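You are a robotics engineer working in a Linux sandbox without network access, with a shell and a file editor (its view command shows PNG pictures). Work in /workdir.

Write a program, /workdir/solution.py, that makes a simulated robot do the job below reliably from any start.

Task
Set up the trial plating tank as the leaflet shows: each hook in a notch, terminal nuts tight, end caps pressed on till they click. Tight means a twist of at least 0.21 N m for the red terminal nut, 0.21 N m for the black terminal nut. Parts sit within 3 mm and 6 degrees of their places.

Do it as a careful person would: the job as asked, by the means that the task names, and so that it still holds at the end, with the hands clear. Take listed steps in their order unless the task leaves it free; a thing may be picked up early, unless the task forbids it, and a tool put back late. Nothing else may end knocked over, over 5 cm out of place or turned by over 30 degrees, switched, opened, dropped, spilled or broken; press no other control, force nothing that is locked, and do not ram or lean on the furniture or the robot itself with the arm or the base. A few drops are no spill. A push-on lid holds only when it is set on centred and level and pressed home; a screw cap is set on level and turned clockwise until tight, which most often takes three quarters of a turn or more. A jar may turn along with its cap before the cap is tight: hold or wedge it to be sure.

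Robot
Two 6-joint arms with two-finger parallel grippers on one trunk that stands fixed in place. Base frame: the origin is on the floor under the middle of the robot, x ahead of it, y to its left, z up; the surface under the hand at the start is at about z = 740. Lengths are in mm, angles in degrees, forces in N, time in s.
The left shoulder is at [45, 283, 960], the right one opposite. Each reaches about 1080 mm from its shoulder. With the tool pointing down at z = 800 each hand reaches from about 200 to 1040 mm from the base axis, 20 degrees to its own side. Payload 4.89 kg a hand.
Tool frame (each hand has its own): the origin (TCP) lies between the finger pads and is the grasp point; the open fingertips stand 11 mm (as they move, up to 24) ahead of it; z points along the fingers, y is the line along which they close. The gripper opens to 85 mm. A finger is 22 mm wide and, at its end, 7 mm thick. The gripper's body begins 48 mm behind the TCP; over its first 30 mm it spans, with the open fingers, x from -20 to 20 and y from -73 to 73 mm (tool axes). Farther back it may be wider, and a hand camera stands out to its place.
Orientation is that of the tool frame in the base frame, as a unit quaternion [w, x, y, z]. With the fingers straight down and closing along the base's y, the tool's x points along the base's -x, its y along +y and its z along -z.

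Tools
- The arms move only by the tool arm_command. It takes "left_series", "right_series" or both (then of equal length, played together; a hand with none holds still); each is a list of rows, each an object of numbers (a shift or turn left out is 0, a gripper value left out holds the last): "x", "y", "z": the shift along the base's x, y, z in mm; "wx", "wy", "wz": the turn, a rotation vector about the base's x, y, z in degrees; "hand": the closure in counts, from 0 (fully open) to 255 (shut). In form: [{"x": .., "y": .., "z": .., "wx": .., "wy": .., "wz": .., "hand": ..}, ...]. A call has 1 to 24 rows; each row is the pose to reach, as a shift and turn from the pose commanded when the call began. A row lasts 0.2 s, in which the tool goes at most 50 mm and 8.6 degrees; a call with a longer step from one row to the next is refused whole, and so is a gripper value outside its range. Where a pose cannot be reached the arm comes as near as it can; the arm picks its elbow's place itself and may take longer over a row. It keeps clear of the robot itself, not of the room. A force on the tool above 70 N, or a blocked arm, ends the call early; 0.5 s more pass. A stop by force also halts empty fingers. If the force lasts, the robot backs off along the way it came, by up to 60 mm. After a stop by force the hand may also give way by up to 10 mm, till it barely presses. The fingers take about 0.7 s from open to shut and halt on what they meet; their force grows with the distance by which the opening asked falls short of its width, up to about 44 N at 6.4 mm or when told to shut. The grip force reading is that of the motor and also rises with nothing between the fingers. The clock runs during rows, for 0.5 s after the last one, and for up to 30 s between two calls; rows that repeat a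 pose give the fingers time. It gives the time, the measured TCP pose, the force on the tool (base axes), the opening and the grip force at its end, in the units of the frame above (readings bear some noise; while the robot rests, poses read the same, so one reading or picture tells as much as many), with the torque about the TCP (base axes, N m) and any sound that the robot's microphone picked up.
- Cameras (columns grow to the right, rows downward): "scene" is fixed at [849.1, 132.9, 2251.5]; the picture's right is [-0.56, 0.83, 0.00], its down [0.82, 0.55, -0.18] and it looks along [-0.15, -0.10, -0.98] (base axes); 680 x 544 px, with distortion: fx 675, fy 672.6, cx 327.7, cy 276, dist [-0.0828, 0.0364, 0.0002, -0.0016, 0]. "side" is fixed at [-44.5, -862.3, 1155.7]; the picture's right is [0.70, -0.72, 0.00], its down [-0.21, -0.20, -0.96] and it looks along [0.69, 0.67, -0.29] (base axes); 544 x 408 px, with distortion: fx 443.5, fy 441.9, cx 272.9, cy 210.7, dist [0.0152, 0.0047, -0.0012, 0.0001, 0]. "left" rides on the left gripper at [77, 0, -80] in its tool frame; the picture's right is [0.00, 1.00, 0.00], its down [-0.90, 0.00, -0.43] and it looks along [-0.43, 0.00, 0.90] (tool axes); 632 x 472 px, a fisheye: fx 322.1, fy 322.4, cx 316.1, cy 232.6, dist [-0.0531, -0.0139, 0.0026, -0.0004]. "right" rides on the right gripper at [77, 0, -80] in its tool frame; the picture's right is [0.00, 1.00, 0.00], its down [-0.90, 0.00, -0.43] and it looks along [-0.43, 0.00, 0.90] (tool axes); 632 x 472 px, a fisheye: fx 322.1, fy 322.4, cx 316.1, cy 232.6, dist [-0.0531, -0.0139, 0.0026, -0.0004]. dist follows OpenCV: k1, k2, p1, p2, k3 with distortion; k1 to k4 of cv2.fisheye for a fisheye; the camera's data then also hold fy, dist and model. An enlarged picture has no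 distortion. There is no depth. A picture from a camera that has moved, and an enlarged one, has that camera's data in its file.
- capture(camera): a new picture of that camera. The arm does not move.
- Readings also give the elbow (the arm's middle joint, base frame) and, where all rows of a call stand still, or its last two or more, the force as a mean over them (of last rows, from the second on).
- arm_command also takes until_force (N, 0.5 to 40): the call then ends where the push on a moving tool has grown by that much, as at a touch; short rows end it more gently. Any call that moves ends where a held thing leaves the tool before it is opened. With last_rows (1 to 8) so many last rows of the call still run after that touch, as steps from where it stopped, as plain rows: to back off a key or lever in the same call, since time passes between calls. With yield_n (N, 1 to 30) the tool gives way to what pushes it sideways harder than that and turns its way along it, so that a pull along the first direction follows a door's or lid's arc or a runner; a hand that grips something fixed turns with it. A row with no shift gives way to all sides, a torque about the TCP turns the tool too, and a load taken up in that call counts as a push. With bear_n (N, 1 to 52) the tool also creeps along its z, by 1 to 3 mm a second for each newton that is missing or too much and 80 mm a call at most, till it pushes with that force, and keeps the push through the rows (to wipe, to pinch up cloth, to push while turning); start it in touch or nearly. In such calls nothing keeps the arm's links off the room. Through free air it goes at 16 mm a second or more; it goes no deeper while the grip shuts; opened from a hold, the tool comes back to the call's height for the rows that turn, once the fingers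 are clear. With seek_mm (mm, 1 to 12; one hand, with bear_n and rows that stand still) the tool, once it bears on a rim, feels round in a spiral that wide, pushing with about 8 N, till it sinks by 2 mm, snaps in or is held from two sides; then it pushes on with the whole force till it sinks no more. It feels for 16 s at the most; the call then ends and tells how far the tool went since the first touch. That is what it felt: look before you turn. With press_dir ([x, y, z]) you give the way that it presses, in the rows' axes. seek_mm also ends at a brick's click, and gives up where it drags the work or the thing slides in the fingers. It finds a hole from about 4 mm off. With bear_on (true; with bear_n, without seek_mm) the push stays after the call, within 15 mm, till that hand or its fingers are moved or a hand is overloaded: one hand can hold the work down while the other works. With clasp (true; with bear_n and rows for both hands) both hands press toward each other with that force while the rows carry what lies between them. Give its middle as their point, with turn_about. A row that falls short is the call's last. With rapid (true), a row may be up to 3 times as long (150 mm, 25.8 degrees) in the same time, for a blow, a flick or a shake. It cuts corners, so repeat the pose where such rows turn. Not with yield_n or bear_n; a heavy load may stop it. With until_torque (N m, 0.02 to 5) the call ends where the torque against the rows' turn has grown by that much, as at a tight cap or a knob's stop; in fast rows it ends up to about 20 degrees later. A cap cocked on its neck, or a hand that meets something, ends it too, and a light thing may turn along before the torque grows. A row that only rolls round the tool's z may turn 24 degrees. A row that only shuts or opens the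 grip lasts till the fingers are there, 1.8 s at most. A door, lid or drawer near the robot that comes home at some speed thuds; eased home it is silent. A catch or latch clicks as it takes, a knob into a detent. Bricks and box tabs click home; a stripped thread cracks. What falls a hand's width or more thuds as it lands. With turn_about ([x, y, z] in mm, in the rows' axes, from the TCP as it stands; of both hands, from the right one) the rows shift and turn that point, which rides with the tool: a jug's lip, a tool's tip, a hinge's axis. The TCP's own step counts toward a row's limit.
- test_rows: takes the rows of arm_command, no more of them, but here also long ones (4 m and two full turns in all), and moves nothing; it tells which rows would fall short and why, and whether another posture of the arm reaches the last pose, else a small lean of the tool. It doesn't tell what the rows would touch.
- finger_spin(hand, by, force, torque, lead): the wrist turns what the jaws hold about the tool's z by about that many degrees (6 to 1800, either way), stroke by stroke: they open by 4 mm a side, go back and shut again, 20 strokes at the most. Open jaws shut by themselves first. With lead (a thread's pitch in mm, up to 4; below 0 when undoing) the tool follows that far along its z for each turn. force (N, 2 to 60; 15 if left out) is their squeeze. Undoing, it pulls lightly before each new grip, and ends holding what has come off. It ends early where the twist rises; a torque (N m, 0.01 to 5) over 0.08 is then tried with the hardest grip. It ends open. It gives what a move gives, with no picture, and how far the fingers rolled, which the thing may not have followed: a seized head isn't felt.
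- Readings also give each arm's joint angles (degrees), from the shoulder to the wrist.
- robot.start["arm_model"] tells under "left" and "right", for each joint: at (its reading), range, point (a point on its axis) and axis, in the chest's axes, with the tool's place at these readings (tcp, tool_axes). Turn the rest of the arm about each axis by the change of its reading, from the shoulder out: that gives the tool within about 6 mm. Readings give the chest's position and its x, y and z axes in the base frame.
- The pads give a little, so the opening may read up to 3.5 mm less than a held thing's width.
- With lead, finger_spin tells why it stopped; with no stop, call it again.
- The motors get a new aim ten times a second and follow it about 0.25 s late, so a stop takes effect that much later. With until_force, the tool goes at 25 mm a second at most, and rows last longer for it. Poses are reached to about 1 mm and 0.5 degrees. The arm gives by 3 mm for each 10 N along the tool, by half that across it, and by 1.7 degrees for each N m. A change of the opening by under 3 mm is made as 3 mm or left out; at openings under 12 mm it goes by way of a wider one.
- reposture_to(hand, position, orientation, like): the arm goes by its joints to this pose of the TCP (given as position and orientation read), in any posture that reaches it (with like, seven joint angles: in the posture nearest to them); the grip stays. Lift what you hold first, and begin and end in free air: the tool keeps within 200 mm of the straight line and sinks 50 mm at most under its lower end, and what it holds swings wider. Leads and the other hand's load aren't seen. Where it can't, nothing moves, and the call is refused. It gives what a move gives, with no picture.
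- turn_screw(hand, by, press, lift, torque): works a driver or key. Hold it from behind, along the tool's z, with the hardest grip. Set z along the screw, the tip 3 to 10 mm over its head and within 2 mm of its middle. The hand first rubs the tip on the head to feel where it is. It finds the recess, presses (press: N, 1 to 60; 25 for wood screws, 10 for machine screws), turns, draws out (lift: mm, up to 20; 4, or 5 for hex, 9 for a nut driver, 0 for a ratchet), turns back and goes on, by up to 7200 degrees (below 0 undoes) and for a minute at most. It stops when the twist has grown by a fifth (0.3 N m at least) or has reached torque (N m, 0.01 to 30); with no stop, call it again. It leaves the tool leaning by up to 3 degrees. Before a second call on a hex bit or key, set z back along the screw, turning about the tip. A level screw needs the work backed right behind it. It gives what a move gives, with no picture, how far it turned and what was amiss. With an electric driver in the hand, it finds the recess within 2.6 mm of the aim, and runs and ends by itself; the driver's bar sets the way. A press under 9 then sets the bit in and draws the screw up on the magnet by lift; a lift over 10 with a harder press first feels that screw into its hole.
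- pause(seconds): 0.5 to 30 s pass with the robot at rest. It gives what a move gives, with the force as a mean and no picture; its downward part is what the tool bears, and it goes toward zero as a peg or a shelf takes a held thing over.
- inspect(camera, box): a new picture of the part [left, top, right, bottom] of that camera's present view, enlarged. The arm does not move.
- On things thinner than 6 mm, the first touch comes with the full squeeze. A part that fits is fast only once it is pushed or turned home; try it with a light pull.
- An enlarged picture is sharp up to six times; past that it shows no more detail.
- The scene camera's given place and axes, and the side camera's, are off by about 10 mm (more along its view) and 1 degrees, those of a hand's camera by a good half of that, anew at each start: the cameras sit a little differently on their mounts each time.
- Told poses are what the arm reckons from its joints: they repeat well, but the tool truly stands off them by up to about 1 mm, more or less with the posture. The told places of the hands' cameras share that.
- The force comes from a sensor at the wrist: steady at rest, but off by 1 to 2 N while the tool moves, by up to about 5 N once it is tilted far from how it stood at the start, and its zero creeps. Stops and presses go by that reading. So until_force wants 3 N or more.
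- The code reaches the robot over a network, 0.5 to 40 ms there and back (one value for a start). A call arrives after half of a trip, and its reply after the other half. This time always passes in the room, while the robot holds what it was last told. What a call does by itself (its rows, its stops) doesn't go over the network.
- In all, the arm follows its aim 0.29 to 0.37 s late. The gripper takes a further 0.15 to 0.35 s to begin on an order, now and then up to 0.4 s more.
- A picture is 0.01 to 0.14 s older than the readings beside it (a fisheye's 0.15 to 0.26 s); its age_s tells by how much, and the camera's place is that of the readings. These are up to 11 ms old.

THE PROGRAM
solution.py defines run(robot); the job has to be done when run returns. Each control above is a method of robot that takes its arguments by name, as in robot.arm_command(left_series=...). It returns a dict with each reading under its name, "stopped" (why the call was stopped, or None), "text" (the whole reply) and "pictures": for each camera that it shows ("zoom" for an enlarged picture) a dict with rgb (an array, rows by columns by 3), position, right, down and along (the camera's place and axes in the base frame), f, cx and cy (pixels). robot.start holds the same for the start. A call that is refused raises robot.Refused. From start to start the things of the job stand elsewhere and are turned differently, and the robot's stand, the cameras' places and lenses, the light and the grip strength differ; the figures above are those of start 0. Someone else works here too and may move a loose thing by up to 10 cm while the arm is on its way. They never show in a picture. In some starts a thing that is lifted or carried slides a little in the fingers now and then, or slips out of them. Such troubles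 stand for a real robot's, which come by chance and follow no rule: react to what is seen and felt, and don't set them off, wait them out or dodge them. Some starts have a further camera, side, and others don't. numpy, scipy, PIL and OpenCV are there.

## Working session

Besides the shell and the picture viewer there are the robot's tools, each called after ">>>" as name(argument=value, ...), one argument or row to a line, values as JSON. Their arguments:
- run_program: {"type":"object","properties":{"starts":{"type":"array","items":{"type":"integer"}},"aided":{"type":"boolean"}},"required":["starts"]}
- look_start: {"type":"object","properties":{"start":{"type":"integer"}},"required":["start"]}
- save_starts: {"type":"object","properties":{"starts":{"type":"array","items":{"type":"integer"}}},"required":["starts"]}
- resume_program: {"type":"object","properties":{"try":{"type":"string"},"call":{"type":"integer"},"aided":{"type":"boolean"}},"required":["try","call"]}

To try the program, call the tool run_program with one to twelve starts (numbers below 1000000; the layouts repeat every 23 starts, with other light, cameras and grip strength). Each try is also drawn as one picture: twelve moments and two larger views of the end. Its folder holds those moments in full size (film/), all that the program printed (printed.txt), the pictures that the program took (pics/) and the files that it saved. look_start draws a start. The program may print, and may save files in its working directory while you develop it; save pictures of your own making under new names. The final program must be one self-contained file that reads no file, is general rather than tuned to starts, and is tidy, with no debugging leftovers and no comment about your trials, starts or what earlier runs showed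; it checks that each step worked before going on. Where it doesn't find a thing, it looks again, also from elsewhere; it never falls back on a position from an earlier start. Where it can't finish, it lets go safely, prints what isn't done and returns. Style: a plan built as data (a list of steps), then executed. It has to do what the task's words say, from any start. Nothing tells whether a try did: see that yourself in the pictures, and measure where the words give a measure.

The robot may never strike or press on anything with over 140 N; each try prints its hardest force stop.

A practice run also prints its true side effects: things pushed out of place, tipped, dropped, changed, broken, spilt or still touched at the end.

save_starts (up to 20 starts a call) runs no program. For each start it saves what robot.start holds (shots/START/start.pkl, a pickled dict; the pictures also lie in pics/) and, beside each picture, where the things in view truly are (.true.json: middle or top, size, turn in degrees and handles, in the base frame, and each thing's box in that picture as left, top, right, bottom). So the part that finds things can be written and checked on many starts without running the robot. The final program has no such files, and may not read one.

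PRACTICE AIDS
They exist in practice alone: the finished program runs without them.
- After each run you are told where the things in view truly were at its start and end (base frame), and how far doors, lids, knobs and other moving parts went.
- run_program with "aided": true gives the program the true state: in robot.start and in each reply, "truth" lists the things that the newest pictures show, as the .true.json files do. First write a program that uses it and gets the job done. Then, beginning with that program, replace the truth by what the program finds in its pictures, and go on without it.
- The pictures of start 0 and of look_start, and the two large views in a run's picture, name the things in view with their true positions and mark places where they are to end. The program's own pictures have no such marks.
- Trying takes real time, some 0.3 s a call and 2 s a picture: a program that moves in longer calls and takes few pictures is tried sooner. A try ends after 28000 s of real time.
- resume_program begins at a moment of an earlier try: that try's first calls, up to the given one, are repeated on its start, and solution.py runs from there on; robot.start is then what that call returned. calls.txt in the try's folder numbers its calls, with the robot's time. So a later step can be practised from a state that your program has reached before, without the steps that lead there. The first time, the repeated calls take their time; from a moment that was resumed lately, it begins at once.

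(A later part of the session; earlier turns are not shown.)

```bash
cd /workdir; cat src/20_fit.py src/30_world.py
```

```text
# ---------------------------------------------------------------------------------------------
# Pictures, and fitting a shape to their edges
# ---------------------------------------------------------------------------------------------

class View:
    """An enlarged (undistorted) picture with its camera's pose and the tool's pose as told;
    blinds hide part of it."""

    def __init__(self, picture, hand, told):
        self.told, self.pose = told, None
        self.hand, self.rgb, self.blinds = hand, picture["rgb"], []
        self.f, self.centre = picture["f"], np.array([picture["cx"], picture["cy"]], float)
        self.size = np.array(self.rgb.shape[1::-1])
        self._slopes = None

    @property
    def eye(self):
        return self.pose[:3, 3]

    def project(self, points):
        """Pixels and depths of points."""
        p = (points - self.eye) @ self.pose[:3, :3]
        return p[..., :2] / np.maximum(p[..., 2:], 1e-3) * self.f + self.centre, p[..., 2]

    def rays(self, pixels):
        flat = (pixels - self.centre) / self.f
        return unit(np.concatenate([flat, np.ones(flat.shape[:-1] + (1,))], -1)) @ self.pose[:3, :3].T

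    def holds(self, points, border=3.0):
        pixels, depth = self.project(points)
        room = np.minimum(pixels, self.size - 1 - pixels)
        return (depth > 20) & (np.minimum(room[..., 0], room[..., 1]) > border)

    def sees(self, points, others):
        """Which points are in the picture and not hidden by any of the other things."""
        seen = self.holds(points)
        if not seen.any():
            return seen
        middle = points[seen].mean(0)
        reach, others = norm(points[seen] - middle).max(), [*self.blinds, *others]
        poses, bounds = np.array([other.pose for other in others]), np.array([other.shape.bounds for other in others])
        ends = (np.array([middle, self.eye]) - poses[:, None, :3, 3]) @ poses[:, :3, :3]
        a, b = ((bounds[:, k] + pad - ends[:, 0]) / (ends[:, 1] - ends[:, 0] + 1e-9) for k, pad in enumerate((-reach, reach)))
        for k in np.nonzero(np.minimum(a, b).max(1, initial=0) < np.maximum(a, b).min(1, initial=1))[0]:
            seen[seen] = ~others[k].shape.hides((points[seen] - poses[k, :3, 3]) @ poses[k, :3, :3], ends[k, 1])
        return seen

    def lab(self):
        return cv2.cvtColor(self.rgb.astype(np.float32) / 255, cv2.COLOR_RGB2Lab)

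    def slopes(self):
        """Structure tensor of the colours over the root of its trace, in 64ths of the picture's own grain."""
        if self._slopes is None:
            image = cv2.GaussianBlur(np.sqrt(self.rgb.astype(np.float32) + 12) * 24, (0, 0), 0.8)
            gx, gy = (cv2.Scharr(image, cv2.CV_32F, *order, scale=1 / 32) for order in ((1, 0), (0, 1)))
            tensor = np.dstack([(gx * gx).sum(2), (gx * gy).sum(2), (gy * gy).sum(2)])
            trace = tensor[..., :1] + tensor[..., 2:] + 1e-3
            grain = np.percentile(trace[::3, ::3], 40) + 0.5
            self._slopes = np.clip(64 * tensor / np.sqrt(trace * grain), -3e4, 3e4).astype(np.int16)
        return self._slopes

    def edges_near(self, pixels, normals, reach):
        """Offset (along the normals) and worth (0..1) of the likeliest edge within about reach pixels."""
        span = int(np.ceil(min(2.2 * reach, 40))) + 1
        steps = np.arange(-span, span + 1, dtype=np.float32)
        (x, y), (nx, ny) = (v.T.astype(np.float32)[..., None] for v in (pixels, normals))
        J = cv2.remap(self.slopes(), x + nx * steps, y + ny * steps, cv2.INTER_LINEAR) / np.float32(64)
        trace = J[..., 0] + J[..., 2]
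        across = trace * (J[..., 0] * (nx * nx) + J[..., 1] * (2 * nx * ny) + J[..., 2] * (ny * ny))
        along = trace * trace - across
        size = np.sqrt(np.maximum(across, 0))
        before, here, after = size[:, :-2], size[:, 1:-1], size[:, 2:]
        peak = (here >= before) & (here > after)
        offset = steps[1:-1] + np.where(peak, (before - after) / (2 * (before - 2 * here + after) - 1e-6), 0)
        clean = np.sqrt(np.maximum(across - 6 * along - 1.5, 0))[:, 1:-1]
        worth = peak * clean / (clean + 1.5) * np.exp(-0.5 * (offset / reach) ** 2)
        best = np.arange(len(pixels)), worth.argmax(1)
        return offset[best], worth[best]


def edge_terms(view, points, tangents, pivot, reach):
    """Offsets (mm) of the picture's edges from these points, their worth, and how a small shift
    and turn (radians) about the pivot would move the points."""
    pixels, depth = view.project(points)
    normals = unit(view.project(points + 0.1 * tangents)[0] - pixels)[:, ::-1] * (-1, 1)
    scale = view.f / depth
    offset, worth = view.edges_near(pixels, normals, max(reach * scale.mean(), 0.8))
    across = np.column_stack([normals, -dot(pixels - view.centre, normals) / view.f]) @ view.pose[:3, :3].T
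    return offset / scale, worth, np.hstack([across, cross(points - pivot, across)])


def visible_edges(shape, T, view, others=(), thin=1):
    points, tangents = shape.outline(apply(inverse(T), view.eye))
    points, tangents = points[::thin], tangents[::thin]
    seen = view.sees(apply(T, points), others)
    return points[seen], tangents[seen]


def nudged(T, step, pivot):
    R = Rotation.from_rotvec(step[3:]).as_matrix()
    return pose(R, pivot + step[:3] - R @ pivot) @ T


FREE = (20, 20, 20, 30, 30, 30)
STANDING = (20, 20, 1, 0.01, 0.01, 30)


def fit(shape, T, views, others=(), reaches=(2, 1, 0.5), slack=FREE, axes=np.eye(3), pivot=None, thin=1):
    """Pull a shape's pose onto the edges in the views. slack is how far it may stray along and
    about the axes. Gives the pose and, for each view and end of the shape, the amount of edge
    found and of edge looked for."""
    pivot = apply(T, shape.middle) if pivot is None else pivot
    basis = np.kron(np.eye(2), axes)
    prior = basis @ np.diag(1 / np.r_[slack[:3], np.radians(slack[3:])] ** 2) @ basis.T
    strayed, tally = np.zeros(6), np.zeros((len(views), 2, 2))
    for stage, reach in enumerate(reaches):
        if stage % 2 == 0:
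            edges = [visible_edges(shape, T, view, others, thin) for view in views]
        for _ in range(2):
            terms = {i: edge_terms(view, apply(T, points), tangents @ T[:3, :3].T, pivot, reach)
                     for i, (view, (points, tangents)) in enumerate(zip(views, edges)) if len(points) > 2}
            if not terms:
                return T, tally
            offset, worth, J = (np.concatenate(column) for column in zip(*terms.values()))
            step = np.zeros(6)
            for _ in range(3):
                weight = worth / (1 + ((offset - J @ step) / (0.7 * reach)) ** 2) / (4 * reach ** 2)
                step = np.linalg.solve(J.T @ (J * weight[:, None]) + prior, J.T @ (weight * offset) - prior @ strayed)
            T, strayed = nudged(T, step, pivot + strayed[:3]), strayed + step
    for i, (_, worth, _) in terms.items():
        upper = edges[i][0][:, 2] > shape.neck
        tally[i] = [(worth[end].sum() * thin, end.sum() * thin) for end in (~upper, upper)]
    return T, tally


def glance(points, tangents, poses, view, reach):
    """For each of many poses, how much edge a view shows at these points of a shape; NaN if out of it."""
    places, ways = apply(poses, points), tangents @ np.swapaxes(poses[:, :3, :3], 1, 2)
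    inside, found = np.nonzero(view.holds(places).all(1))[0], np.full(len(poses), np.nan)
    for k in np.array_split(inside, len(inside) * len(points) // 20000 + 1) if len(inside) and len(points) else ():
        worth = edge_terms(view, places[k].reshape(-1, 3), ways[k].reshape(-1, 3), 0, reach)[1]
        found[k] = worth.reshape(len(k), -1).mean(1)
    return found


def slid(shape, T, views, others):
    """The pose, slid over the bench to where its edges meet those of the views best."""
    steps = np.arange(-12, 13, 3)
    poses = moved(T, np.array([(x, y, 0) for x in steps for y in steps if np.hypot(x, y) < 13]))
    thin = max(1, len(shape.points) // 50)
    found = [glance(*visible_edges(shape, T, view, others, thin), poses, view, 1.2) for view in views]
    return poses[np.nansum(found, 0).argmax()]


def support(tally):
    """One figure for how well the edges of a fit were found: about 0.6 if true, under 0.3 if false."""
    found, sought = tally.sum(0).T
    whole = found.sum() / (sought.sum() + 25)
    return float(min(whole, 1.4 * ((found + 25 * whole) / (sought + 25)).min()))


# ---------------------------------------------------------------------------------------------
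# What is known of the bench, for keeping clear of it
# ---------------------------------------------------------------------------------------------

class World:
    """The bench top, the things found on it, and clutter: points on whatever else stands there."""

    def __init__(self):
        self.top, self.things, self.clutter = BENCH, [], None

    def all(self, *kinds):
        return [thing for thing in self.things if thing.kind in kinds]

    @property
    def tank(self):
        return self.all("tank")[0]

    def without(self, *things):
        return [thing for thing in self.things if thing not in things]

    @property
    def loose(self):
        return [thing for thing in self.all(*STOCK) if thing.kind not in FIXTURES and not thing.seat]

    def riders(self, fixture):
        """What goes along when a fixture is slid."""
        seated = [thing for thing in self.things if thing.seat and fixture.kind == "tank"]
        return seated + [part for part in self.loose if fixture.distance(part.skin).min() < 3 and (
            np.abs(apply(inverse(fixture.pose), part.middle)[:2]) < fixture.shape.bounds[1, :2]).all()]

    def carry(self, fixture, T):
        """Give a fixture a new pose, and its riders with it."""
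        change = T @ inverse(fixture.pose)
        for thing in [fixture, *self.riders(fixture)]:
            thing.pose = change @ thing.pose

    @contextmanager
    def supposing(self, gone=()):
        """Think some things away for a while; any change of poses meanwhile is undone too."""
        things, poses = self.things, [thing.pose for thing in self.things]
        self.things = self.without(*gone)
        try:
            yield
        finally:
            self.things = things
            for thing, T in zip(things, poses):
                thing.pose = T

    def gaps(self, centres, radii, skip=(), far=30.0, bench=True, clutter=True):
        """Distance (far at most) from each ball to the nearest obstacle."""
        points = centres.reshape(-1, 3).astype(np.float32)
        sizes = np.broadcast_to(radii, centres.shape[:-1]).ravel().astype(np.float32)
        gap = np.minimum(points[:, 2] - self.top - sizes, far) if bench else np.full(len(points), float(far))
        if not len(points):
            return gap.reshape(centres.shape[:-1])
        low, high = (points - sizes[:, None]).min(0) - far, (points + sizes[:, None]).max(0) + far
        for thing in self.without(*skip):
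            half = np.abs(thing.pose[:3, :3]) @ (thing.shape.bounds[1] - thing.shape.middle)
            middle = thing.middle
            if (middle - half > high).any() or (middle + half < low).any():
                continue
            near = np.nonzero(np.abs(points[:, 2] - middle[2]) < half[2] + sizes + far)[0]
            near = near[(np.abs(points[near, :2] - middle[:2]) < half[:2] + sizes[near, None] + far).all(1)]
            if len(near):
                gap[near] = np.minimum(gap[near], thing.distance(points[near]) - sizes[near])
        if clutter and self.clutter is not None:
            distance = self.clutter.query(points, distance_upper_bound=far + sizes.max())[0]
            gap = np.minimum(gap, distance - sizes)
        return gap.reshape(centres.shape[:-1])

    def clearance(self, centres, radii, skip=(), far=30.0, **options):
        return self.gaps(centres, radii, skip, far, **options).min(-1, initial=far)

    def snags(self, centres, radii):
        """Which sets of balls touch clutter."""
        return self.clearance(centres, radii, self.things, 1, bench=False) < 0
```

```bash
cd /workdir; cat src/40_arm.py
```

```text
# ---------------------------------------------------------------------------------------------
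# An arm: its build, its moves and its camera
# ---------------------------------------------------------------------------------------------

UPPER_ARM, FOREARM, WRIST_OFFSET, WRIST_LINK, TOOL_LENGTH = 425.0, 392.0, 133.3, 100.0, 242.0
DOWN = np.diag([-1.0, 1.0, -1.0])
MOUNT = pose(frame((-0.4305, 0, 0.9026), EY), (77, 0, -80))
WIDE_OPEN, STAND_OFF, LINKS = 85.0, 70.0, 14
COUNTS = ((0, 18.4, 45.2, 85.2), (255, 200, 120, 0))
BODY_BALLS = np.array(
    [(0, 0, z, 39) for z in range(-115, -300, -25)] + [(0, 0, -TOOL_LENGTH, 50)]
    + [(x, y, -62, 14) for x in (-3, 3) for y in (-12, 0, 12)] + [(0, y, -84, 24) for y in (-22, 0, 22)]
    + [(-41, y, z, 16) for y in (-7, 7) for z in (-92, -108)] + [(82, 0, -98, 22), (62, 0, -104, 15), (45, 0, -108, 15)],
    float)


@cache
def gripper_balls(opening, fine=False):
    """Balls (x, y, z, radius in the tool frame) that fill the fingers, their links and the body."""
    h, tip = opening / 2, finger_reach(opening)
    elbow = [np.interp(opening, (0, 18, 45, 85), v) for v in ((55, 58, 61, 63), (-64, -68, -75, -88))]
    links = [np.linspace(a, b, n) for a, b, n in (((h + 7.5, tip - 45), (12.5, -77), 5), (elbow, (35, -92), 3),
                                                  ((h + 7.5, tip - 45), (h + 27, tip - 50), 3),
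                                                  ((h + 27, tip - 50), elbow, 5))]
    if fine:
        half = [(x, h + 3.5, tip - z, 3.5) for x in np.linspace(-7.5, 7.5, 4) for z in np.linspace(3.5, 35, 7)]
        half += [(x, h + y, tip - 1, 1) for x in np.linspace(-8, 8, 5) for y in (1, 6)]
        half += [(x, h + 9.5, tip - z, 4.3) for x in (-3, 3) for z in np.linspace(10, 42, 6)]
        half += [(x, y, z, 8.5) for x in (-13, 0, 13) for y, z in np.vstack(links)]
    else:
        half = [(x, h + 5, tip - z, 9) for x in (-5, 5) for z in (6, 18, 30)]
        half += [(0, y, z, 20) for y, z in (links[0][1], links[3][0], links[3][-1])]
    return np.vstack([half, np.array(half) * (1, -1, 1, 1), BODY_BALLS + (0, 0, 0, 3 * fine)])


class Arm:
    """rig holds the robot, the latest readings, the world and both arms. held is the part in the
    fingers, grip its pose in the tool frame and width its size between the pads; the grip is firm
    if it is known well enough to seat the part. claims are tool poses that the other arm keeps off."""

    def __init__(self, rig, name):
        self.rig, self.name, self.side = rig, name, 1 if name == "right" else -1
        start = rig.robot.start
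        self.base = np.add(start["chest position"], start["arm_model"][name]["point"][0])
        self.limits = np.delete(np.array(start["arm_model"][name]["range"]), 2, 0).T + [[6], [-6]]
        self.limits[0, 2], self.limits[:, 4] = 14, (22, 158)
        self.lens = {key: value for key, value in start["pictures"][name].items() if key != "rgb"}
        self.mount, self.zeros = MOUNT, np.zeros(6)
        self.held, self.grip, self.width, self.firm, self.claims = None, None, 0.0, False, []
        self.home = pose(DOWN, (400, -560 * self.side, 1130))

    @property
    def other(self):
        return next(arm for arm in self.rig.arms if arm is not self)

    def reading(self, key):
        return np.array(self.rig.readings[f"{self.name}_{key}"], float)

    @property
    def opening(self):
        return float(self.reading("opening"))

    @property
    def holds(self):
        """Is there anything between the shut fingers?"""
        self.rig.rest()
        return self.opening > min(self.width / 3, 2)

    @property
    def hand(self):
        return Thing("fingers", finger_shape(round(self.opening)), self.pose)

    @property
    def load(self):
        """The held part, at the pose that it has now."""
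        return Thing(self.held.kind, self.held.shape, self.pose @ self.grip)

    @property
    def pose(self):
        R = Rotation.from_quat(self.reading("orientation"), scalar_first=True).as_matrix()
        return self.corrected(pose(R, self.reading("position")))

    def corrected(self, told):
        """Where the tool stands when the arm reckons it at this pose, given the errors of the joints' zeros."""
        return self.frames(self.solve(told) + self.zeros)[0]

    # --- kinematics, elbow up

    def solve(self, T):
        z = T[..., :3, 2]
        wrist = T[..., :3, 3] - TOOL_LENGTH * z - self.base
        swing = np.degrees(np.arctan2(wrist[..., 1], wrist[..., 0])
                           - self.side * np.arcsin(np.minimum(WRIST_OFFSET / norm(wrist[..., :2]), 1)))
        out, across = bearing(swing), bearing(swing + 90)
        link = unit(cross(z, across))
        r, h = ((wrist - WRIST_LINK * link) * out).sum(-1), wrist[..., 2] - WRIST_LINK * link[..., 2]
        elbow = np.arccos(np.clip((r * r + h * h - UPPER_ARM ** 2 - FOREARM ** 2) / (2 * UPPER_ARM * FOREARM), -1, 1))
        lift = np.arctan2(r, h) - np.arctan2(FOREARM * np.sin(elbow), UPPER_ARM + FOREARM * np.cos(elbow))
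        pitch = np.degrees(lift + elbow - np.arctan2((link * out).sum(-1), link[..., 2])) + 90
        roll = np.degrees(np.arctan2((link * T[..., :3, 1]).sum(-1), -(link * T[..., :3, 0]).sum(-1)))
        return np.stack([self.side * swing, np.degrees(lift), np.degrees(elbow), (pitch + 76) % 360 - 76,
                         angle_between(z, self.side * across), self.side * roll], -1)

    def joints(self, T):
        """Joint angles for tool poses; NaN where they are out of reach."""
        q = self.solve(T)
        return np.where(((q > self.limits[0]) & (q < self.limits[1])).all(-1, keepdims=True), q, np.nan)

    def reaches(self, T):
        return np.isfinite(self.joints(T)[..., 0])

    def frames(self, q):
        """Tool poses for joint angles, and balls (centres, radii) that fill the arm's links."""
        out, inward = bearing(self.side * q[..., 0]), self.side * bearing(self.side * q[..., 0] + 90)

        def leaning(degrees):
            return out * np.sin(np.radians(degrees))[..., None] + EZ * np.cos(np.radians(degrees))[..., None]

        elbow = self.base + UPPER_ARM * leaning(q[..., 1])
        knuckle = elbow + FOREARM * leaning(q[..., 1] + q[..., 2])
        pitch = q[..., 1] + q[..., 2] - q[..., 3] + 90
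        link, joint = leaning(pitch), knuckle + WRIST_OFFSET * inward
        lean, roll = np.radians(q[..., 4:5]), np.radians(self.side * q[..., 5:])
        z = inward * np.cos(lean) + leaning(pitch + 90) * np.sin(lean)
        x = -link * np.cos(roll) - cross(z, link) * np.sin(roll)
        balls = [(elbow + (knuckle - elbow) * s, 72 - 16 * s) for s in np.linspace(0, 1, 8)]
        balls += [(elbow + 138 * inward, 70), (knuckle - 25 * inward, 54), (knuckle + 60 * inward, 46), (joint, 50),
                  (joint - 30 * link, 46), (joint + 50 * link, 44)]
        centres, radii = zip(*balls)
        return pose(frame(z, x), joint + WRIST_LINK * link + TOOL_LENGTH * z), np.stack(centres, -2), np.array(radii)

    def balls(self, q, opening=None, load=True):
        """Coarse balls over the whole arm and what it holds."""
        T, links, radii = self.frames(q)
        local = gripper_balls(round(self.opening) if opening is None else opening)
        if self.held and load:
            skin = apply(self.grip, self.held.shape.sparse_skin)
            local = np.vstack([local, np.c_[skin, np.full(len(skin), 3.0)]])
        return np.concatenate([links, apply(T, local[:, :3])], -2), np.r_[radii, local[:, 3]]

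    @property
    def angles(self):
        return self.solve(self.pose)

    def clearance(self, q, mind_other=True, opening=None, skip=None, links_only=False):
        """How far the arm stays off everything at these joint angles; negative if out of reach.
        With things to skip, what it holds is left out too."""
        result, valid = np.full(len(q), -99.0), np.isfinite(q[:, 0])
        if valid.any():
            centres, radii = self.frames(q[valid])[1:] if links_only else self.balls(q[valid], opening, skip is None)
            gap = np.minimum(self.rig.world.clearance(centres, radii, skip or ()), (centres[:, 9:, 0] - radii[9:] - 90).min(1))
            if mind_other:
                gap = np.minimum(gap, self.off_other(centres, radii))
            result[valid] = gap
        return result

    def off_other(self, centres, radii):
        """How far sets of balls stay off the other arm."""
        others, sizes = self.other.balls(self.other.solve(np.array([self.other.pose, *self.other.claims])))
        apart = np.min([(cdist(centres.reshape(-1, 3), one) - sizes).min(1) for one in others], 0)
        return (apart.reshape(len(centres), -1) - radii).min(1)

    # --- moves

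    def command(self, rows, **options):
        reply = self.rig.call("arm_command", **{f"{self.name}_series": rows}, **options)
        return reply["stopped"]

    def follow(self, poses, **options):
        """Go through the poses, a row each. Tells why the arm stopped early, if it did."""
        for first in range(0, len(poses), 24):
            here = self.pose
            rows = [dict(zip(("x", "y", "z", "wx", "wy", "wz"),
                             np.r_[T[:3, 3] - here[:3, 3], rotvec(T[:3, :3] @ here[:3, :3].T)].tolist()))
                    for T in poses[first:first + 24]]
            stopped = self.command(rows, **options)
            if stopped:
                return stopped
        return None

    def miss(self, T):
        return differ(T, self.pose)

    def glide(self, poses):
        stopped = self.follow(poses)
        if stopped or max(self.miss(poses[-1])) > 6:
            raise Setback(f"the {self.name} arm did not get there ({stopped})")

    def line(self, T, step=30.0):
        self.glide(between(self.pose, T, step, 7))

    def feel(self, poses, force):
        """Go slowly through the poses until the tool meets something. Gives what is left of the way."""
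        stopped = self.follow(poses, until_force=force)
        if stopped and "was asked" not in stopped:
            raise Setback(f"the {self.name} arm was {stopped}")
        return self.miss(poses[-1])[0]

    def creep(self, T, force, step=5.0):
        return self.feel(between(self.pose, T, step, 2), force)

    def back_off(self):
        self.creep(self.pose @ shift(z=-STAND_OFF), 12)

    def settle(self, T, within=0.3):
        """Take out what is left of the way to T."""
        for _ in range(3):
            distance, angle = self.miss(T)
            if distance < within and angle < within / 2:
                return
            self.line(T)

    def sweep(self, a, b, step=15.0):
        """Joint angles from a to b, so close that no part of the tool goes much over step at a time."""
        q = np.linspace(a, b, 12)
        T = self.frames(q)[0]
        turns = norm(rotvec(T[1:, :3, :3] @ np.swapaxes(T[:-1, :3, :3], 1, 2)))
        count = np.maximum(norm(np.diff(T[:, :3, 3], axis=0)), 5.5 * turns).max() * 11 / step
        return np.linspace(a, b, int(count) + 2)[1:]

    def route(self, goal, margin=20):
        """Joint angles to pass on a free way to the goal: shortest path through a lazily tested roadmap."""
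        ends = np.array([self.angles, self.joints(goal)])
        if not np.isfinite(ends).all():
            raise Setback(f"the {self.name} arm cannot reach that")
        margin = min(margin, *self.clearance(ends)) - 1.5
        spots = [moved(T, (-back, 0, up)) for T in (self.pose, goal)
                 for up, back in ((40, 0), (100, 0), (100, 100), (200, 0), (200, 100), (0, 100), (300, 200))]
        spots += [T @ shift(z=-back) for T in (self.pose, goal) for back in (50, 130)]
        spots += [pose(DOWN, (x, y * self.side, 1130)) for x in (400, 550) for y in (-500, -250, 0)]
        nodes = np.vstack([self.joints(np.array(spots)), ends.mean(0) + self.rig.random.normal(0, 30, (40, 6)),
                           *(end + self.rig.random.normal(0, 12, (10, 6)) for end in ends)])
        nodes = nodes[((nodes > self.limits[0]) & (nodes < self.limits[1])).all(1)]
        nodes = np.vstack([ends, nodes[self.clearance(nodes) > margin]])
        cost = cdist(*[nodes * (1, 1, 1, 0.6, 0.6, 0.4)] * 2) + 3
        free = set()
        for _ in range(150):
            length, before = dijkstra(cost, indices=0, return_predecessors=True)
            if not np.isfinite(length[1]):
                break
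            path = [1]
            while path[0]:
                path.insert(0, before[path[0]])
            for a, b in zip(path, path[1:]):
                if (a, b) not in free and self.clearance(self.sweep(nodes[a], nodes[b])).min() < margin:
                    cost[a, b] = cost[b, a] = np.inf
                    break
                free.add((a, b))
            else:
                return nodes[path]
        if margin > 6:
            return self.route(goal, 6)
        raise Setback(f"no free way for the {self.name} arm")

    def travel(self, goal):
        """Go to a pose round whatever is in the way; the other arm makes room if its hand is empty."""
        if not self.other.held and self.crowds(goal):
            self.other.park()
        self.go_by(self.route(goal))

    def go_by(self, path):
        legs = [self.sweep(a, b, 32 if self.held else 42) for a, b in zip(path, path[1:])]
        self.glide(self.frames(np.vstack([np.vstack([leg, leg[-1:]]) for leg in legs])[:-1])[0])

    def crowds(self, goal):
        return self.reaches(goal) and self.off_other(*self.balls(self.sweep(self.angles, self.joints(goal), 60))).min() < 120

    @property
    def parked(self):
        return max(self.miss(self.home)) < 10

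    def park(self):
        """Get out of the way, if there is a free way to do so."""
        if not self.parked:
            with suppress(Setback):
                self.go_by(self.route(self.home))

    def spread(self, opening):
        self.command([{"hand": float(np.round(np.interp(opening, *COUNTS)))}])

    # --- pictures

    def picture(self, points=None, margin=10.0, window=(150, 130, 482, 136)):
        """An enlarged picture round the points, or else of a wide window that leaves the fingers out."""
        if points is not None:
            p = apply(inverse(self.pose @ self.mount), points)
            off_axis = np.arctan2(norm(p[:, :2]), p[:, 2])[:, None]
            bent = off_axis * np.polyval([*self.lens["dist"][::-1], 1], off_axis ** 2)
            pixels = unit(p[:, :2]) * bent * self.lens["f"] + (self.lens["cx"], self.lens["cy"])
            middle, half = (pixels.max(0) + pixels.min(0)) / 2, np.maximum(np.ptp(pixels, axis=0) / 2 + margin, 50)
            half = np.minimum(half, 190)
            middle = np.clip(middle, half, np.array([631, 471]) - half)
            window = [*(middle - half), *(middle + half)]
        self.rig.rest()
        picture = self.rig.robot.inspect(camera=self.name, box=[int(v) for v in window])["pictures"]["zoom"]
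        axes = frame(picture["along"], picture["right"])
        view = View(picture, self.name, pose(axes @ MOUNT[:3, :3].T, self.reading("position")))
        view.blinds = [self.hand, self.other.hand]
        self.place(view)
        return view

    def place(self, view):
        view.blinds[0].pose = self.corrected(view.told)
        view.pose = view.blinds[0].pose @ self.mount

    def aimed(self, eyes, targets, headings, above=8.0):
        """Tool poses with the camera at the eyes and the targets that far above its axis; the
        tops of the pictures lie away from the headings."""
        down = bearing(headings) + 0.5 * EZ
        along = unit(targets - eyes)
        camera = pose(frame(along, cross(down, along)), eyes) @ turn(EX, -above)
        return camera @ inverse(self.mount)


class Rig:
    def __init__(self, robot):
        self.robot, self.readings, self.rested = robot, robot.start, True
        self.world, self.random = World(), np.random.default_rng(0)
        self.arms = [Arm(self, name) for name in HANDS]

    def call(self, name, **arguments):
        try:
            self.readings = getattr(self.robot, name)(**arguments)
        except self.robot.Refused as refusal:
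            raise Setback(f"{name} was refused: {refusal}") from None
        self.rested = name == "pause"
        return self.readings

    def rest(self):
        """Let the arms come to a standstill, so that a picture and its readings agree."""
        if not self.rested:
            self.call("pause", seconds=0.5)
```

```bash
cd /workdir; sed -n 1,260p src/70_grips.py
```

```text
# ---------------------------------------------------------------------------------------------
# Grips. A hold is the tool's pose in the frame of the part that it holds.
# ---------------------------------------------------------------------------------------------

ALL_ROUND = bearing(np.arange(0, 180, 15))
GAPE, NARROW_GAPE = 14.0, 7.0


def grip_sites(kind):
    """Where a part may be pinched: a point between the pads, the axes along which they may close, the width."""
    if kind in HANGERS:
        thickness = np.ptp(SHAPES[kind].boxes[-1, :, 1])
        return ([((0, y, z), [EX], 20) for y, z in ((0, 6), (2, -4), (9.7, -14), (9.7, -24))]
                + [((0, 9.8, z), [EX], 38) for z in (-47, -65, -88)]
                + [((0, 0, 0), [EY], 23.4)] + [((0, 9.8, z), [EY], thickness) for z in (-55, -85)])
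    if kind in BARS:
        ridges = SHAPES[kind].boxes[3:, :, 0].mean(1)
        return ([((x, 0, 7), [EY], 13.2) for x in (0, -18, 18, -36, 36, -65, 65)]
                + [((x, 0, 7.5), [EZ], 15) for x in ridges])
    if kind in SMALL:
        height, width = SHAPES[kind].bounds[1, 2], 2 * SHAPES[kind].bounds[1, 0]
        return [((0, 0, 0.62 * height), ALL_ROUND, width), ((0, 0, height / 2), [EZ], height)]
    head, rod = {"heater": (26, 13.6), "thermometer": (32, 5.9), "air pipe": (24, 7.8)}[kind]
    return [((0, 0, 18 if kind == "heater" else 9), ALL_ROUND, head)] + [((0, 0, z), ALL_ROUND[::2], rod) for z in (-30, -60)]


def opens_round(shape, holds, opening, margin):
    """At which holds the open fingers get round a shape with that much to spare."""
    balls, free = gripper_balls(opening, True), np.ones(len(holds), bool)
    for back in (0, 10, 22, 45):
        free[free] = (shape.distance(apply(holds[free] @ shift(z=-back), balls[:, :3])) - balls[:, 3]).min(1) >= margin
    return free


def looseness(kind, holds, width):
    """A cost for each hold, from how little of the pads touches the part; infinite if it cannot be had."""
    shape, tip = SHAPES[kind], finger_reach(width)
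    pad = np.array([(x, 0, tip - z) for x in range(-10, 11, 2) for z in np.r_[0.5:8, 9:36:2]])
    touch = np.all([shape.distance(apply(holds, pad + EY * side * (width / 2 - 0.5))) < 0 for side in SIDES], 0)
    weight = touch / np.maximum(touch.sum(1, keepdims=True), 1)
    centre = weight @ pad
    grasp = np.sqrt((weight * norm(pad - centre[:, None]) ** 2).sum(1)) + 0.1
    bite = (touch * (tip - pad[:, 2])).max(1) + 0.1
    lever = norm(apply(inverse(holds), shape.middle[None])[:, 0] - centre)
    cost = 7 / bite + (0.12 if kind in BARS else 0.025) * lever / grasp + 0.08 * np.abs(centre[:, 0])
    cost += 1.5 * (width < 3)
    usable = bite > 2
    usable[usable] = opens_round(shape, holds[usable], width + NARROW_GAPE, 2.5)
    return np.where(usable, cost, np.inf)


@cache
def grips(kind):
    """Holds, their widths and their costs."""
    found = []
    for anchor, axes, width in grip_sites(kind):
        ways = np.array([(apply(turn(axis, np.arange(0, 360, 15)), [EX if axis[2] else EZ])[:, 0], [axis] * 24) for axis in axes])
        z, y = ways.transpose(1, 0, 2, 3).reshape(2, -1, 3)
        depths = (-2, 1.5, 4, 7) if kind in SMALL + INSTRUMENTS else (0, 2, 3.5, 6, 10)
        holds = np.vstack([pose(frame(z, cross(y, z)), anchor + z * (depth - finger_reach(width))) for depth in depths])
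        cost = looseness(kind, holds, width)
        holds, cost = holds[np.isfinite(cost)], cost[np.isfinite(cost)]
        found += [(holds @ turn(EZ, flip), np.full(len(cost), float(width)), cost) for flip in (0, 180)]
    return tuple(np.concatenate(column) for column in zip(*found))


@cache
def attitudes():
    """Rotations of a tool that points anywhere from straight down to nearly level."""
    ways = np.array([bearing(a) * np.sin(t) - EZ * np.cos(t) for t in np.radians(np.arange(0.1, 76, 7.5))
                     for a in spread(0, 360, min(360, 9 / np.sin(t)))])
    R = (pose(frame(ways, (0.6, 0.1, 0.8)))[:, None] @ turn(EZ, np.arange(0, 360, 10)))[..., :3, :3].reshape(-1, 3, 3)
    return R[np.abs(R[:, 2, 1]) < 0.6]


def skewed_grips(part, admits):
    """Holds, widths and costs as from grips, but with the pads askew to the faces that they pinch.
    The part gives way or jams as they shut, so that these serve only to get it out into the open."""
    shape, found = part.shape, [(np.zeros((0, 4, 4)), [], [])]
    skin, R = shape.surface(0.6), part.pose[:3, :3].T @ attitudes()
    for anchor, axes, width in grip_sites(part.kind) + [((x, 0, 6), [EZ], 12) for x in (-10, 10) if part.kind in HANGERS]:
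        axes = np.vstack([axes, np.negative(axes)])
        axes = axes[(R[:, :, 1] @ axes.T).argmax(1)]
        skew = angle_between(axes, R[:, :, 1])
        k = np.nonzero(skew < 47)[0]
        k = k[admits(part.pose @ pose(R[k], anchor) @ shift(z=-16), width)]
        near = np.float32(skin - anchor)[norm(skin - anchor) < 40]
        x, y, z = np.float32(R[k]).transpose(2, 0, 1) @ near.T
        faces = [np.abs(axes[k] @ near.T - side * width / 2) < 0.8 for side in SIDES]
        lever = norm(shape.middle - anchor)
        for aside, depth in itertools.product((-6, 0, 6), (1, 4, 7, 11)):
            inside, well_inside = (np.abs(x - aside) < 11) & (z < depth), np.abs(x - aside) < 9
            ends = [np.where(inside, side * y, -99).max(1) for side in SIDES]
            bite = np.min([np.where(face & well_inside, depth - z, 0).max(1)
                           * (np.where(face & inside, side * y, -99).max(1) > end - 0.5)
                           for side, face, end in zip(SIDES, faces, ends)], 0)
            good = (bite > 3) & (sum(ends) < 70)
            spans = np.ceil(sum(ends)[good] / 3) * 3
            offsets = np.c_[np.full(len(spans), aside), (ends[1] - ends[0])[good] / 2, depth - finger_reach(spans)]
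            found.append((pose(R[k[good]], anchor) @ pose(None, offsets), spans, skew[k[good]] / 15 + 8 / bite[good] + lever / 100))
    return tuple(np.concatenate(column) for column in zip(*found))


def squared(hold, width):
    """The turn, in a part's frame, that sets it square to the pads of a skewed hold."""
    closing, pivot = hold[:3, 1], apply(hold, EZ * (finger_reach(width) - 4))
    axis = np.eye(3)[np.abs(closing).argmax()]
    R = Rotation.align_vectors([closing], [axis * np.sign(axis @ closing)])[0].as_matrix()
    return pose(R, pivot - R @ pivot)


def rests(kind):
    """The ways in which a part lies stable on the bench (which way is down in its frame), and how
    many further moves each of them calls for."""
    if kind in HANGERS:
        return [((0, -89, -20.5), 0), (EY, 0.3), ((47.5, 0, 9), 0.3), ((-47.5, 0, 9), 0.3)]
    if kind in BARS:
        return [(-EZ, 0), (EZ, 1)]
    around = bearing(np.arange(0, 360, 15))
    if kind in SMALL:
        return [(-EZ, 0), (EZ, 2)] + [(way, 1) for way in around]
    slope = {"heater": 0.068, "thermometer": 0.138, "air pipe": 0.047}[kind]
    return [(way - slope * EZ, 0) for way in around]


@dataclass(eq=False)
class Step:
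    """Seat a part of a kind at a place in the tank's frame; with no kind, put back what was slid aside."""
    label: str
    kind: str
    place: tuple

    @property
    def turns(self):
        """How the part may be turned about the vertical."""
        return (0,) if self.kind in HANGERS else (0, 180) if self.kind in BARS + ("heater",) else range(0, 360, 15)

    @property
    def entry(self):
        """How far over its seat the part is quite free."""
        return 125 if self.kind in HANGERS else 100 if self.kind in INSTRUMENTS else POST_TOP - self.place[2]

    @property
    def drops(self):
        """How far over its seat it may be let go."""
        return (0, 3, 6) if self.kind in HANGERS + INSTRUMENTS else (0,)


@dataclass
class Move:
    """What to do next with a part: pick, seat, pass, rest or slide it. The part is to be at the pose,
    and the arm's tool at the hold, its fingers open by gape more than the width."""
    cost: float
    action: str = None
    part: Thing = None
    arm: Arm = None
    pose: np.ndarray = None
    hold: np.ndarray = None
    width: float = 0.0
    gape: float = GAPE
    drop: float = 0.0
    way_out: np.ndarray = None
    skewed: bool = False


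NO_MOVE = Move(np.inf)
PASS_COST, REST_COST, HOVER = 2.0, 4.5, 25.0


def tilt_of(tools):
    return angle_between(tools[..., :3, 2], -EZ)


def strain(arm, tools, opening, stand_off, skip):
    """A cost for the tool at each pose, from its tilt and from how near it comes to things and
    to the joints' limits; infinite where it cannot be. A shift by stand_off must be free too, or
    else the way back along the tool."""
    stand_off = -STAND_OFF * tools[:, :3, 2] if stand_off is None else stand_off
    world, q, cost = arm.rig.world, arm.joints(tools), (tilt_of(tools) / 55) ** 2
    cost += np.maximum(0, 1 - np.minimum(q - arm.limits[0], arm.limits[1] - q).min(1) / 15)
    cost[~np.isfinite(cost)] = np.inf
    balls, worst, snagged = gripper_balls(opening, True), np.full(len(tools), 9.0), np.zeros(len(tools), bool)
    for share in (0, 1, 0.15, 0.4, 0.7):
        k = np.nonzero(np.isfinite(cost))[0]
        there = moved(tools[k], share * np.broadcast_to(stand_off, (len(tools), 3))[k])
        centres = apply(there, balls[:, :3])
        gap = np.where((centres[..., 2] - balls[:, 3]).min(1) < world.top + 0.2, -1.0, 9.0)
        gap[gap > 0] = world.clearance(centres[gap > 0], balls[:, 3], skip, 5, bench=False, clutter=False)
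        if share in (0, 1):
            links = arm.clearance(arm.joints(there[gap > 1]), False, opening, skip, links_only=not share)
            gap[gap > 1] = np.where(links > 6, gap[gap > 1], -1)
            snagged[k[gap > 1]] |= world.snags(centres[gap > 1, ::3], balls[::3, 3])
        worst[k] = np.minimum(worst[k], gap)
        cost[worst < 1] = np.inf
    return cost + 0.3 * np.maximum(4.5 - worst, 0) + 2.5 * snagged


def share_well(hold, width, theirs, their_width, margin):
    """Can a gripper come, shut and open at their hold while another has this hold on the same part?"""
    own, fingers, to_own = gripper_balls(width, True), finger_shape(width), inverse(hold) @ theirs
    for gape, back in ((GAPE, 0), (0, 0), (GAPE, 25)):
        balls = gripper_balls(their_width + gape, True)
        centres = apply(to_own @ shift(z=-back), balls[:, :3])
        if ((fingers.distance(centres) - balls[:, 3]).min() < margin
                or (cdist(centres, own[:, :3]) - balls[:, 3:] - own[:, 3]).min() < margin):
            return False
    return True


def cheapest(moves):
    return min(moves, key=lambda move: move.cost, default=NO_MOVE)


def along_legs(legs):
    """Shifts, about 5 mm apart, along a way."""
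    corners = np.cumsum(legs, 0)
    return np.vstack([np.linspace(a, b, int(norm(b - a) / 5) + 2)[1:] for a, b in zip([0 * EZ, *corners], corners)])


class Planner:
    """Chooses the moves that take one part to the seat of a step; with no step, to a free place on the bench."""

    def __init__(self, rig, part, step=None, skewed=False):
        self.rig, self.world, self.part, self.step, self.skewed = rig, rig.world, part, step, skewed
        self.skip, self._takers, self._part_costs = (part,), {}, {}
        self.holds, self.widths, self.costs = skewed_grips(part, self.admits) if skewed else grips(part.kind)

    def admits(self, tools, opening):
        """A rough test: which tool poses are within reach and not deep in anything."""
        balls, free = gripper_balls(opening), np.any([arm.reaches(tools) for arm in self.rig.arms], 0)
        free[free] = self.world.clearance(apply(tools[free], balls[:, :3]), balls[:, 3], self.skip, 3, clutter=False) > -12
        return free

    # --- what to do with the part in hand

    def seating(self, arm, hold, width):
        """The best way to seat the part with this hold."""
        step = self.step
        if step is None or not self.suits(hold[None], width)[0]:
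            return NO_MOVE
        seats = self.world.tank.pose @ shift(*step.place) @ turn(EZ, np.array(step.turns))
        for drop in step.drops:
            tools = moved(seats, drop * EZ) @ hold
            cost = strain(arm, tools, width + 10, (step.entry + HOVER) * EZ, self.skip) + 0.15 * drop
            usable = np.isfinite(cost)
            cost[usable] = np.maximum(cost[usable], strain(arm, tools[usable], width + 10, None, self.skip))
            if np.isfinite(cost).any():
                effort = np.nan_to_num(np.abs(arm.joints(tools)[:, 5])) / 400
                return Move(cost.min(), "seat", self.part, arm, seats[(cost + effort).argmin()], hold, width, drop=drop)
        return NO_MOVE

    def suits(self, holds, widths):
        """Which holds can seat this kind of part at all."""
        kind, tilt = self.part.kind, tilt_of(holds)
        tips = holds[:, :3, 3] + holds[:, :3, 2] * np.reshape(finger_reach(widths), (-1, 1))
        if kind in SMALL:
            return (tilt < 4) & (tips[:, 2] > 6) & (norm(tips[:, :2]) < (1.8 if kind in NUTS else 6))
        if kind in BARS:
            return (tilt < 50) & (np.abs(holds[:, 1, 1]) > 0.9) & (np.abs(tips[:, 0]) < 45)
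        return (tilt < 50) & (tips[:, 2] > (-15 if kind in HANGERS else -4))
```

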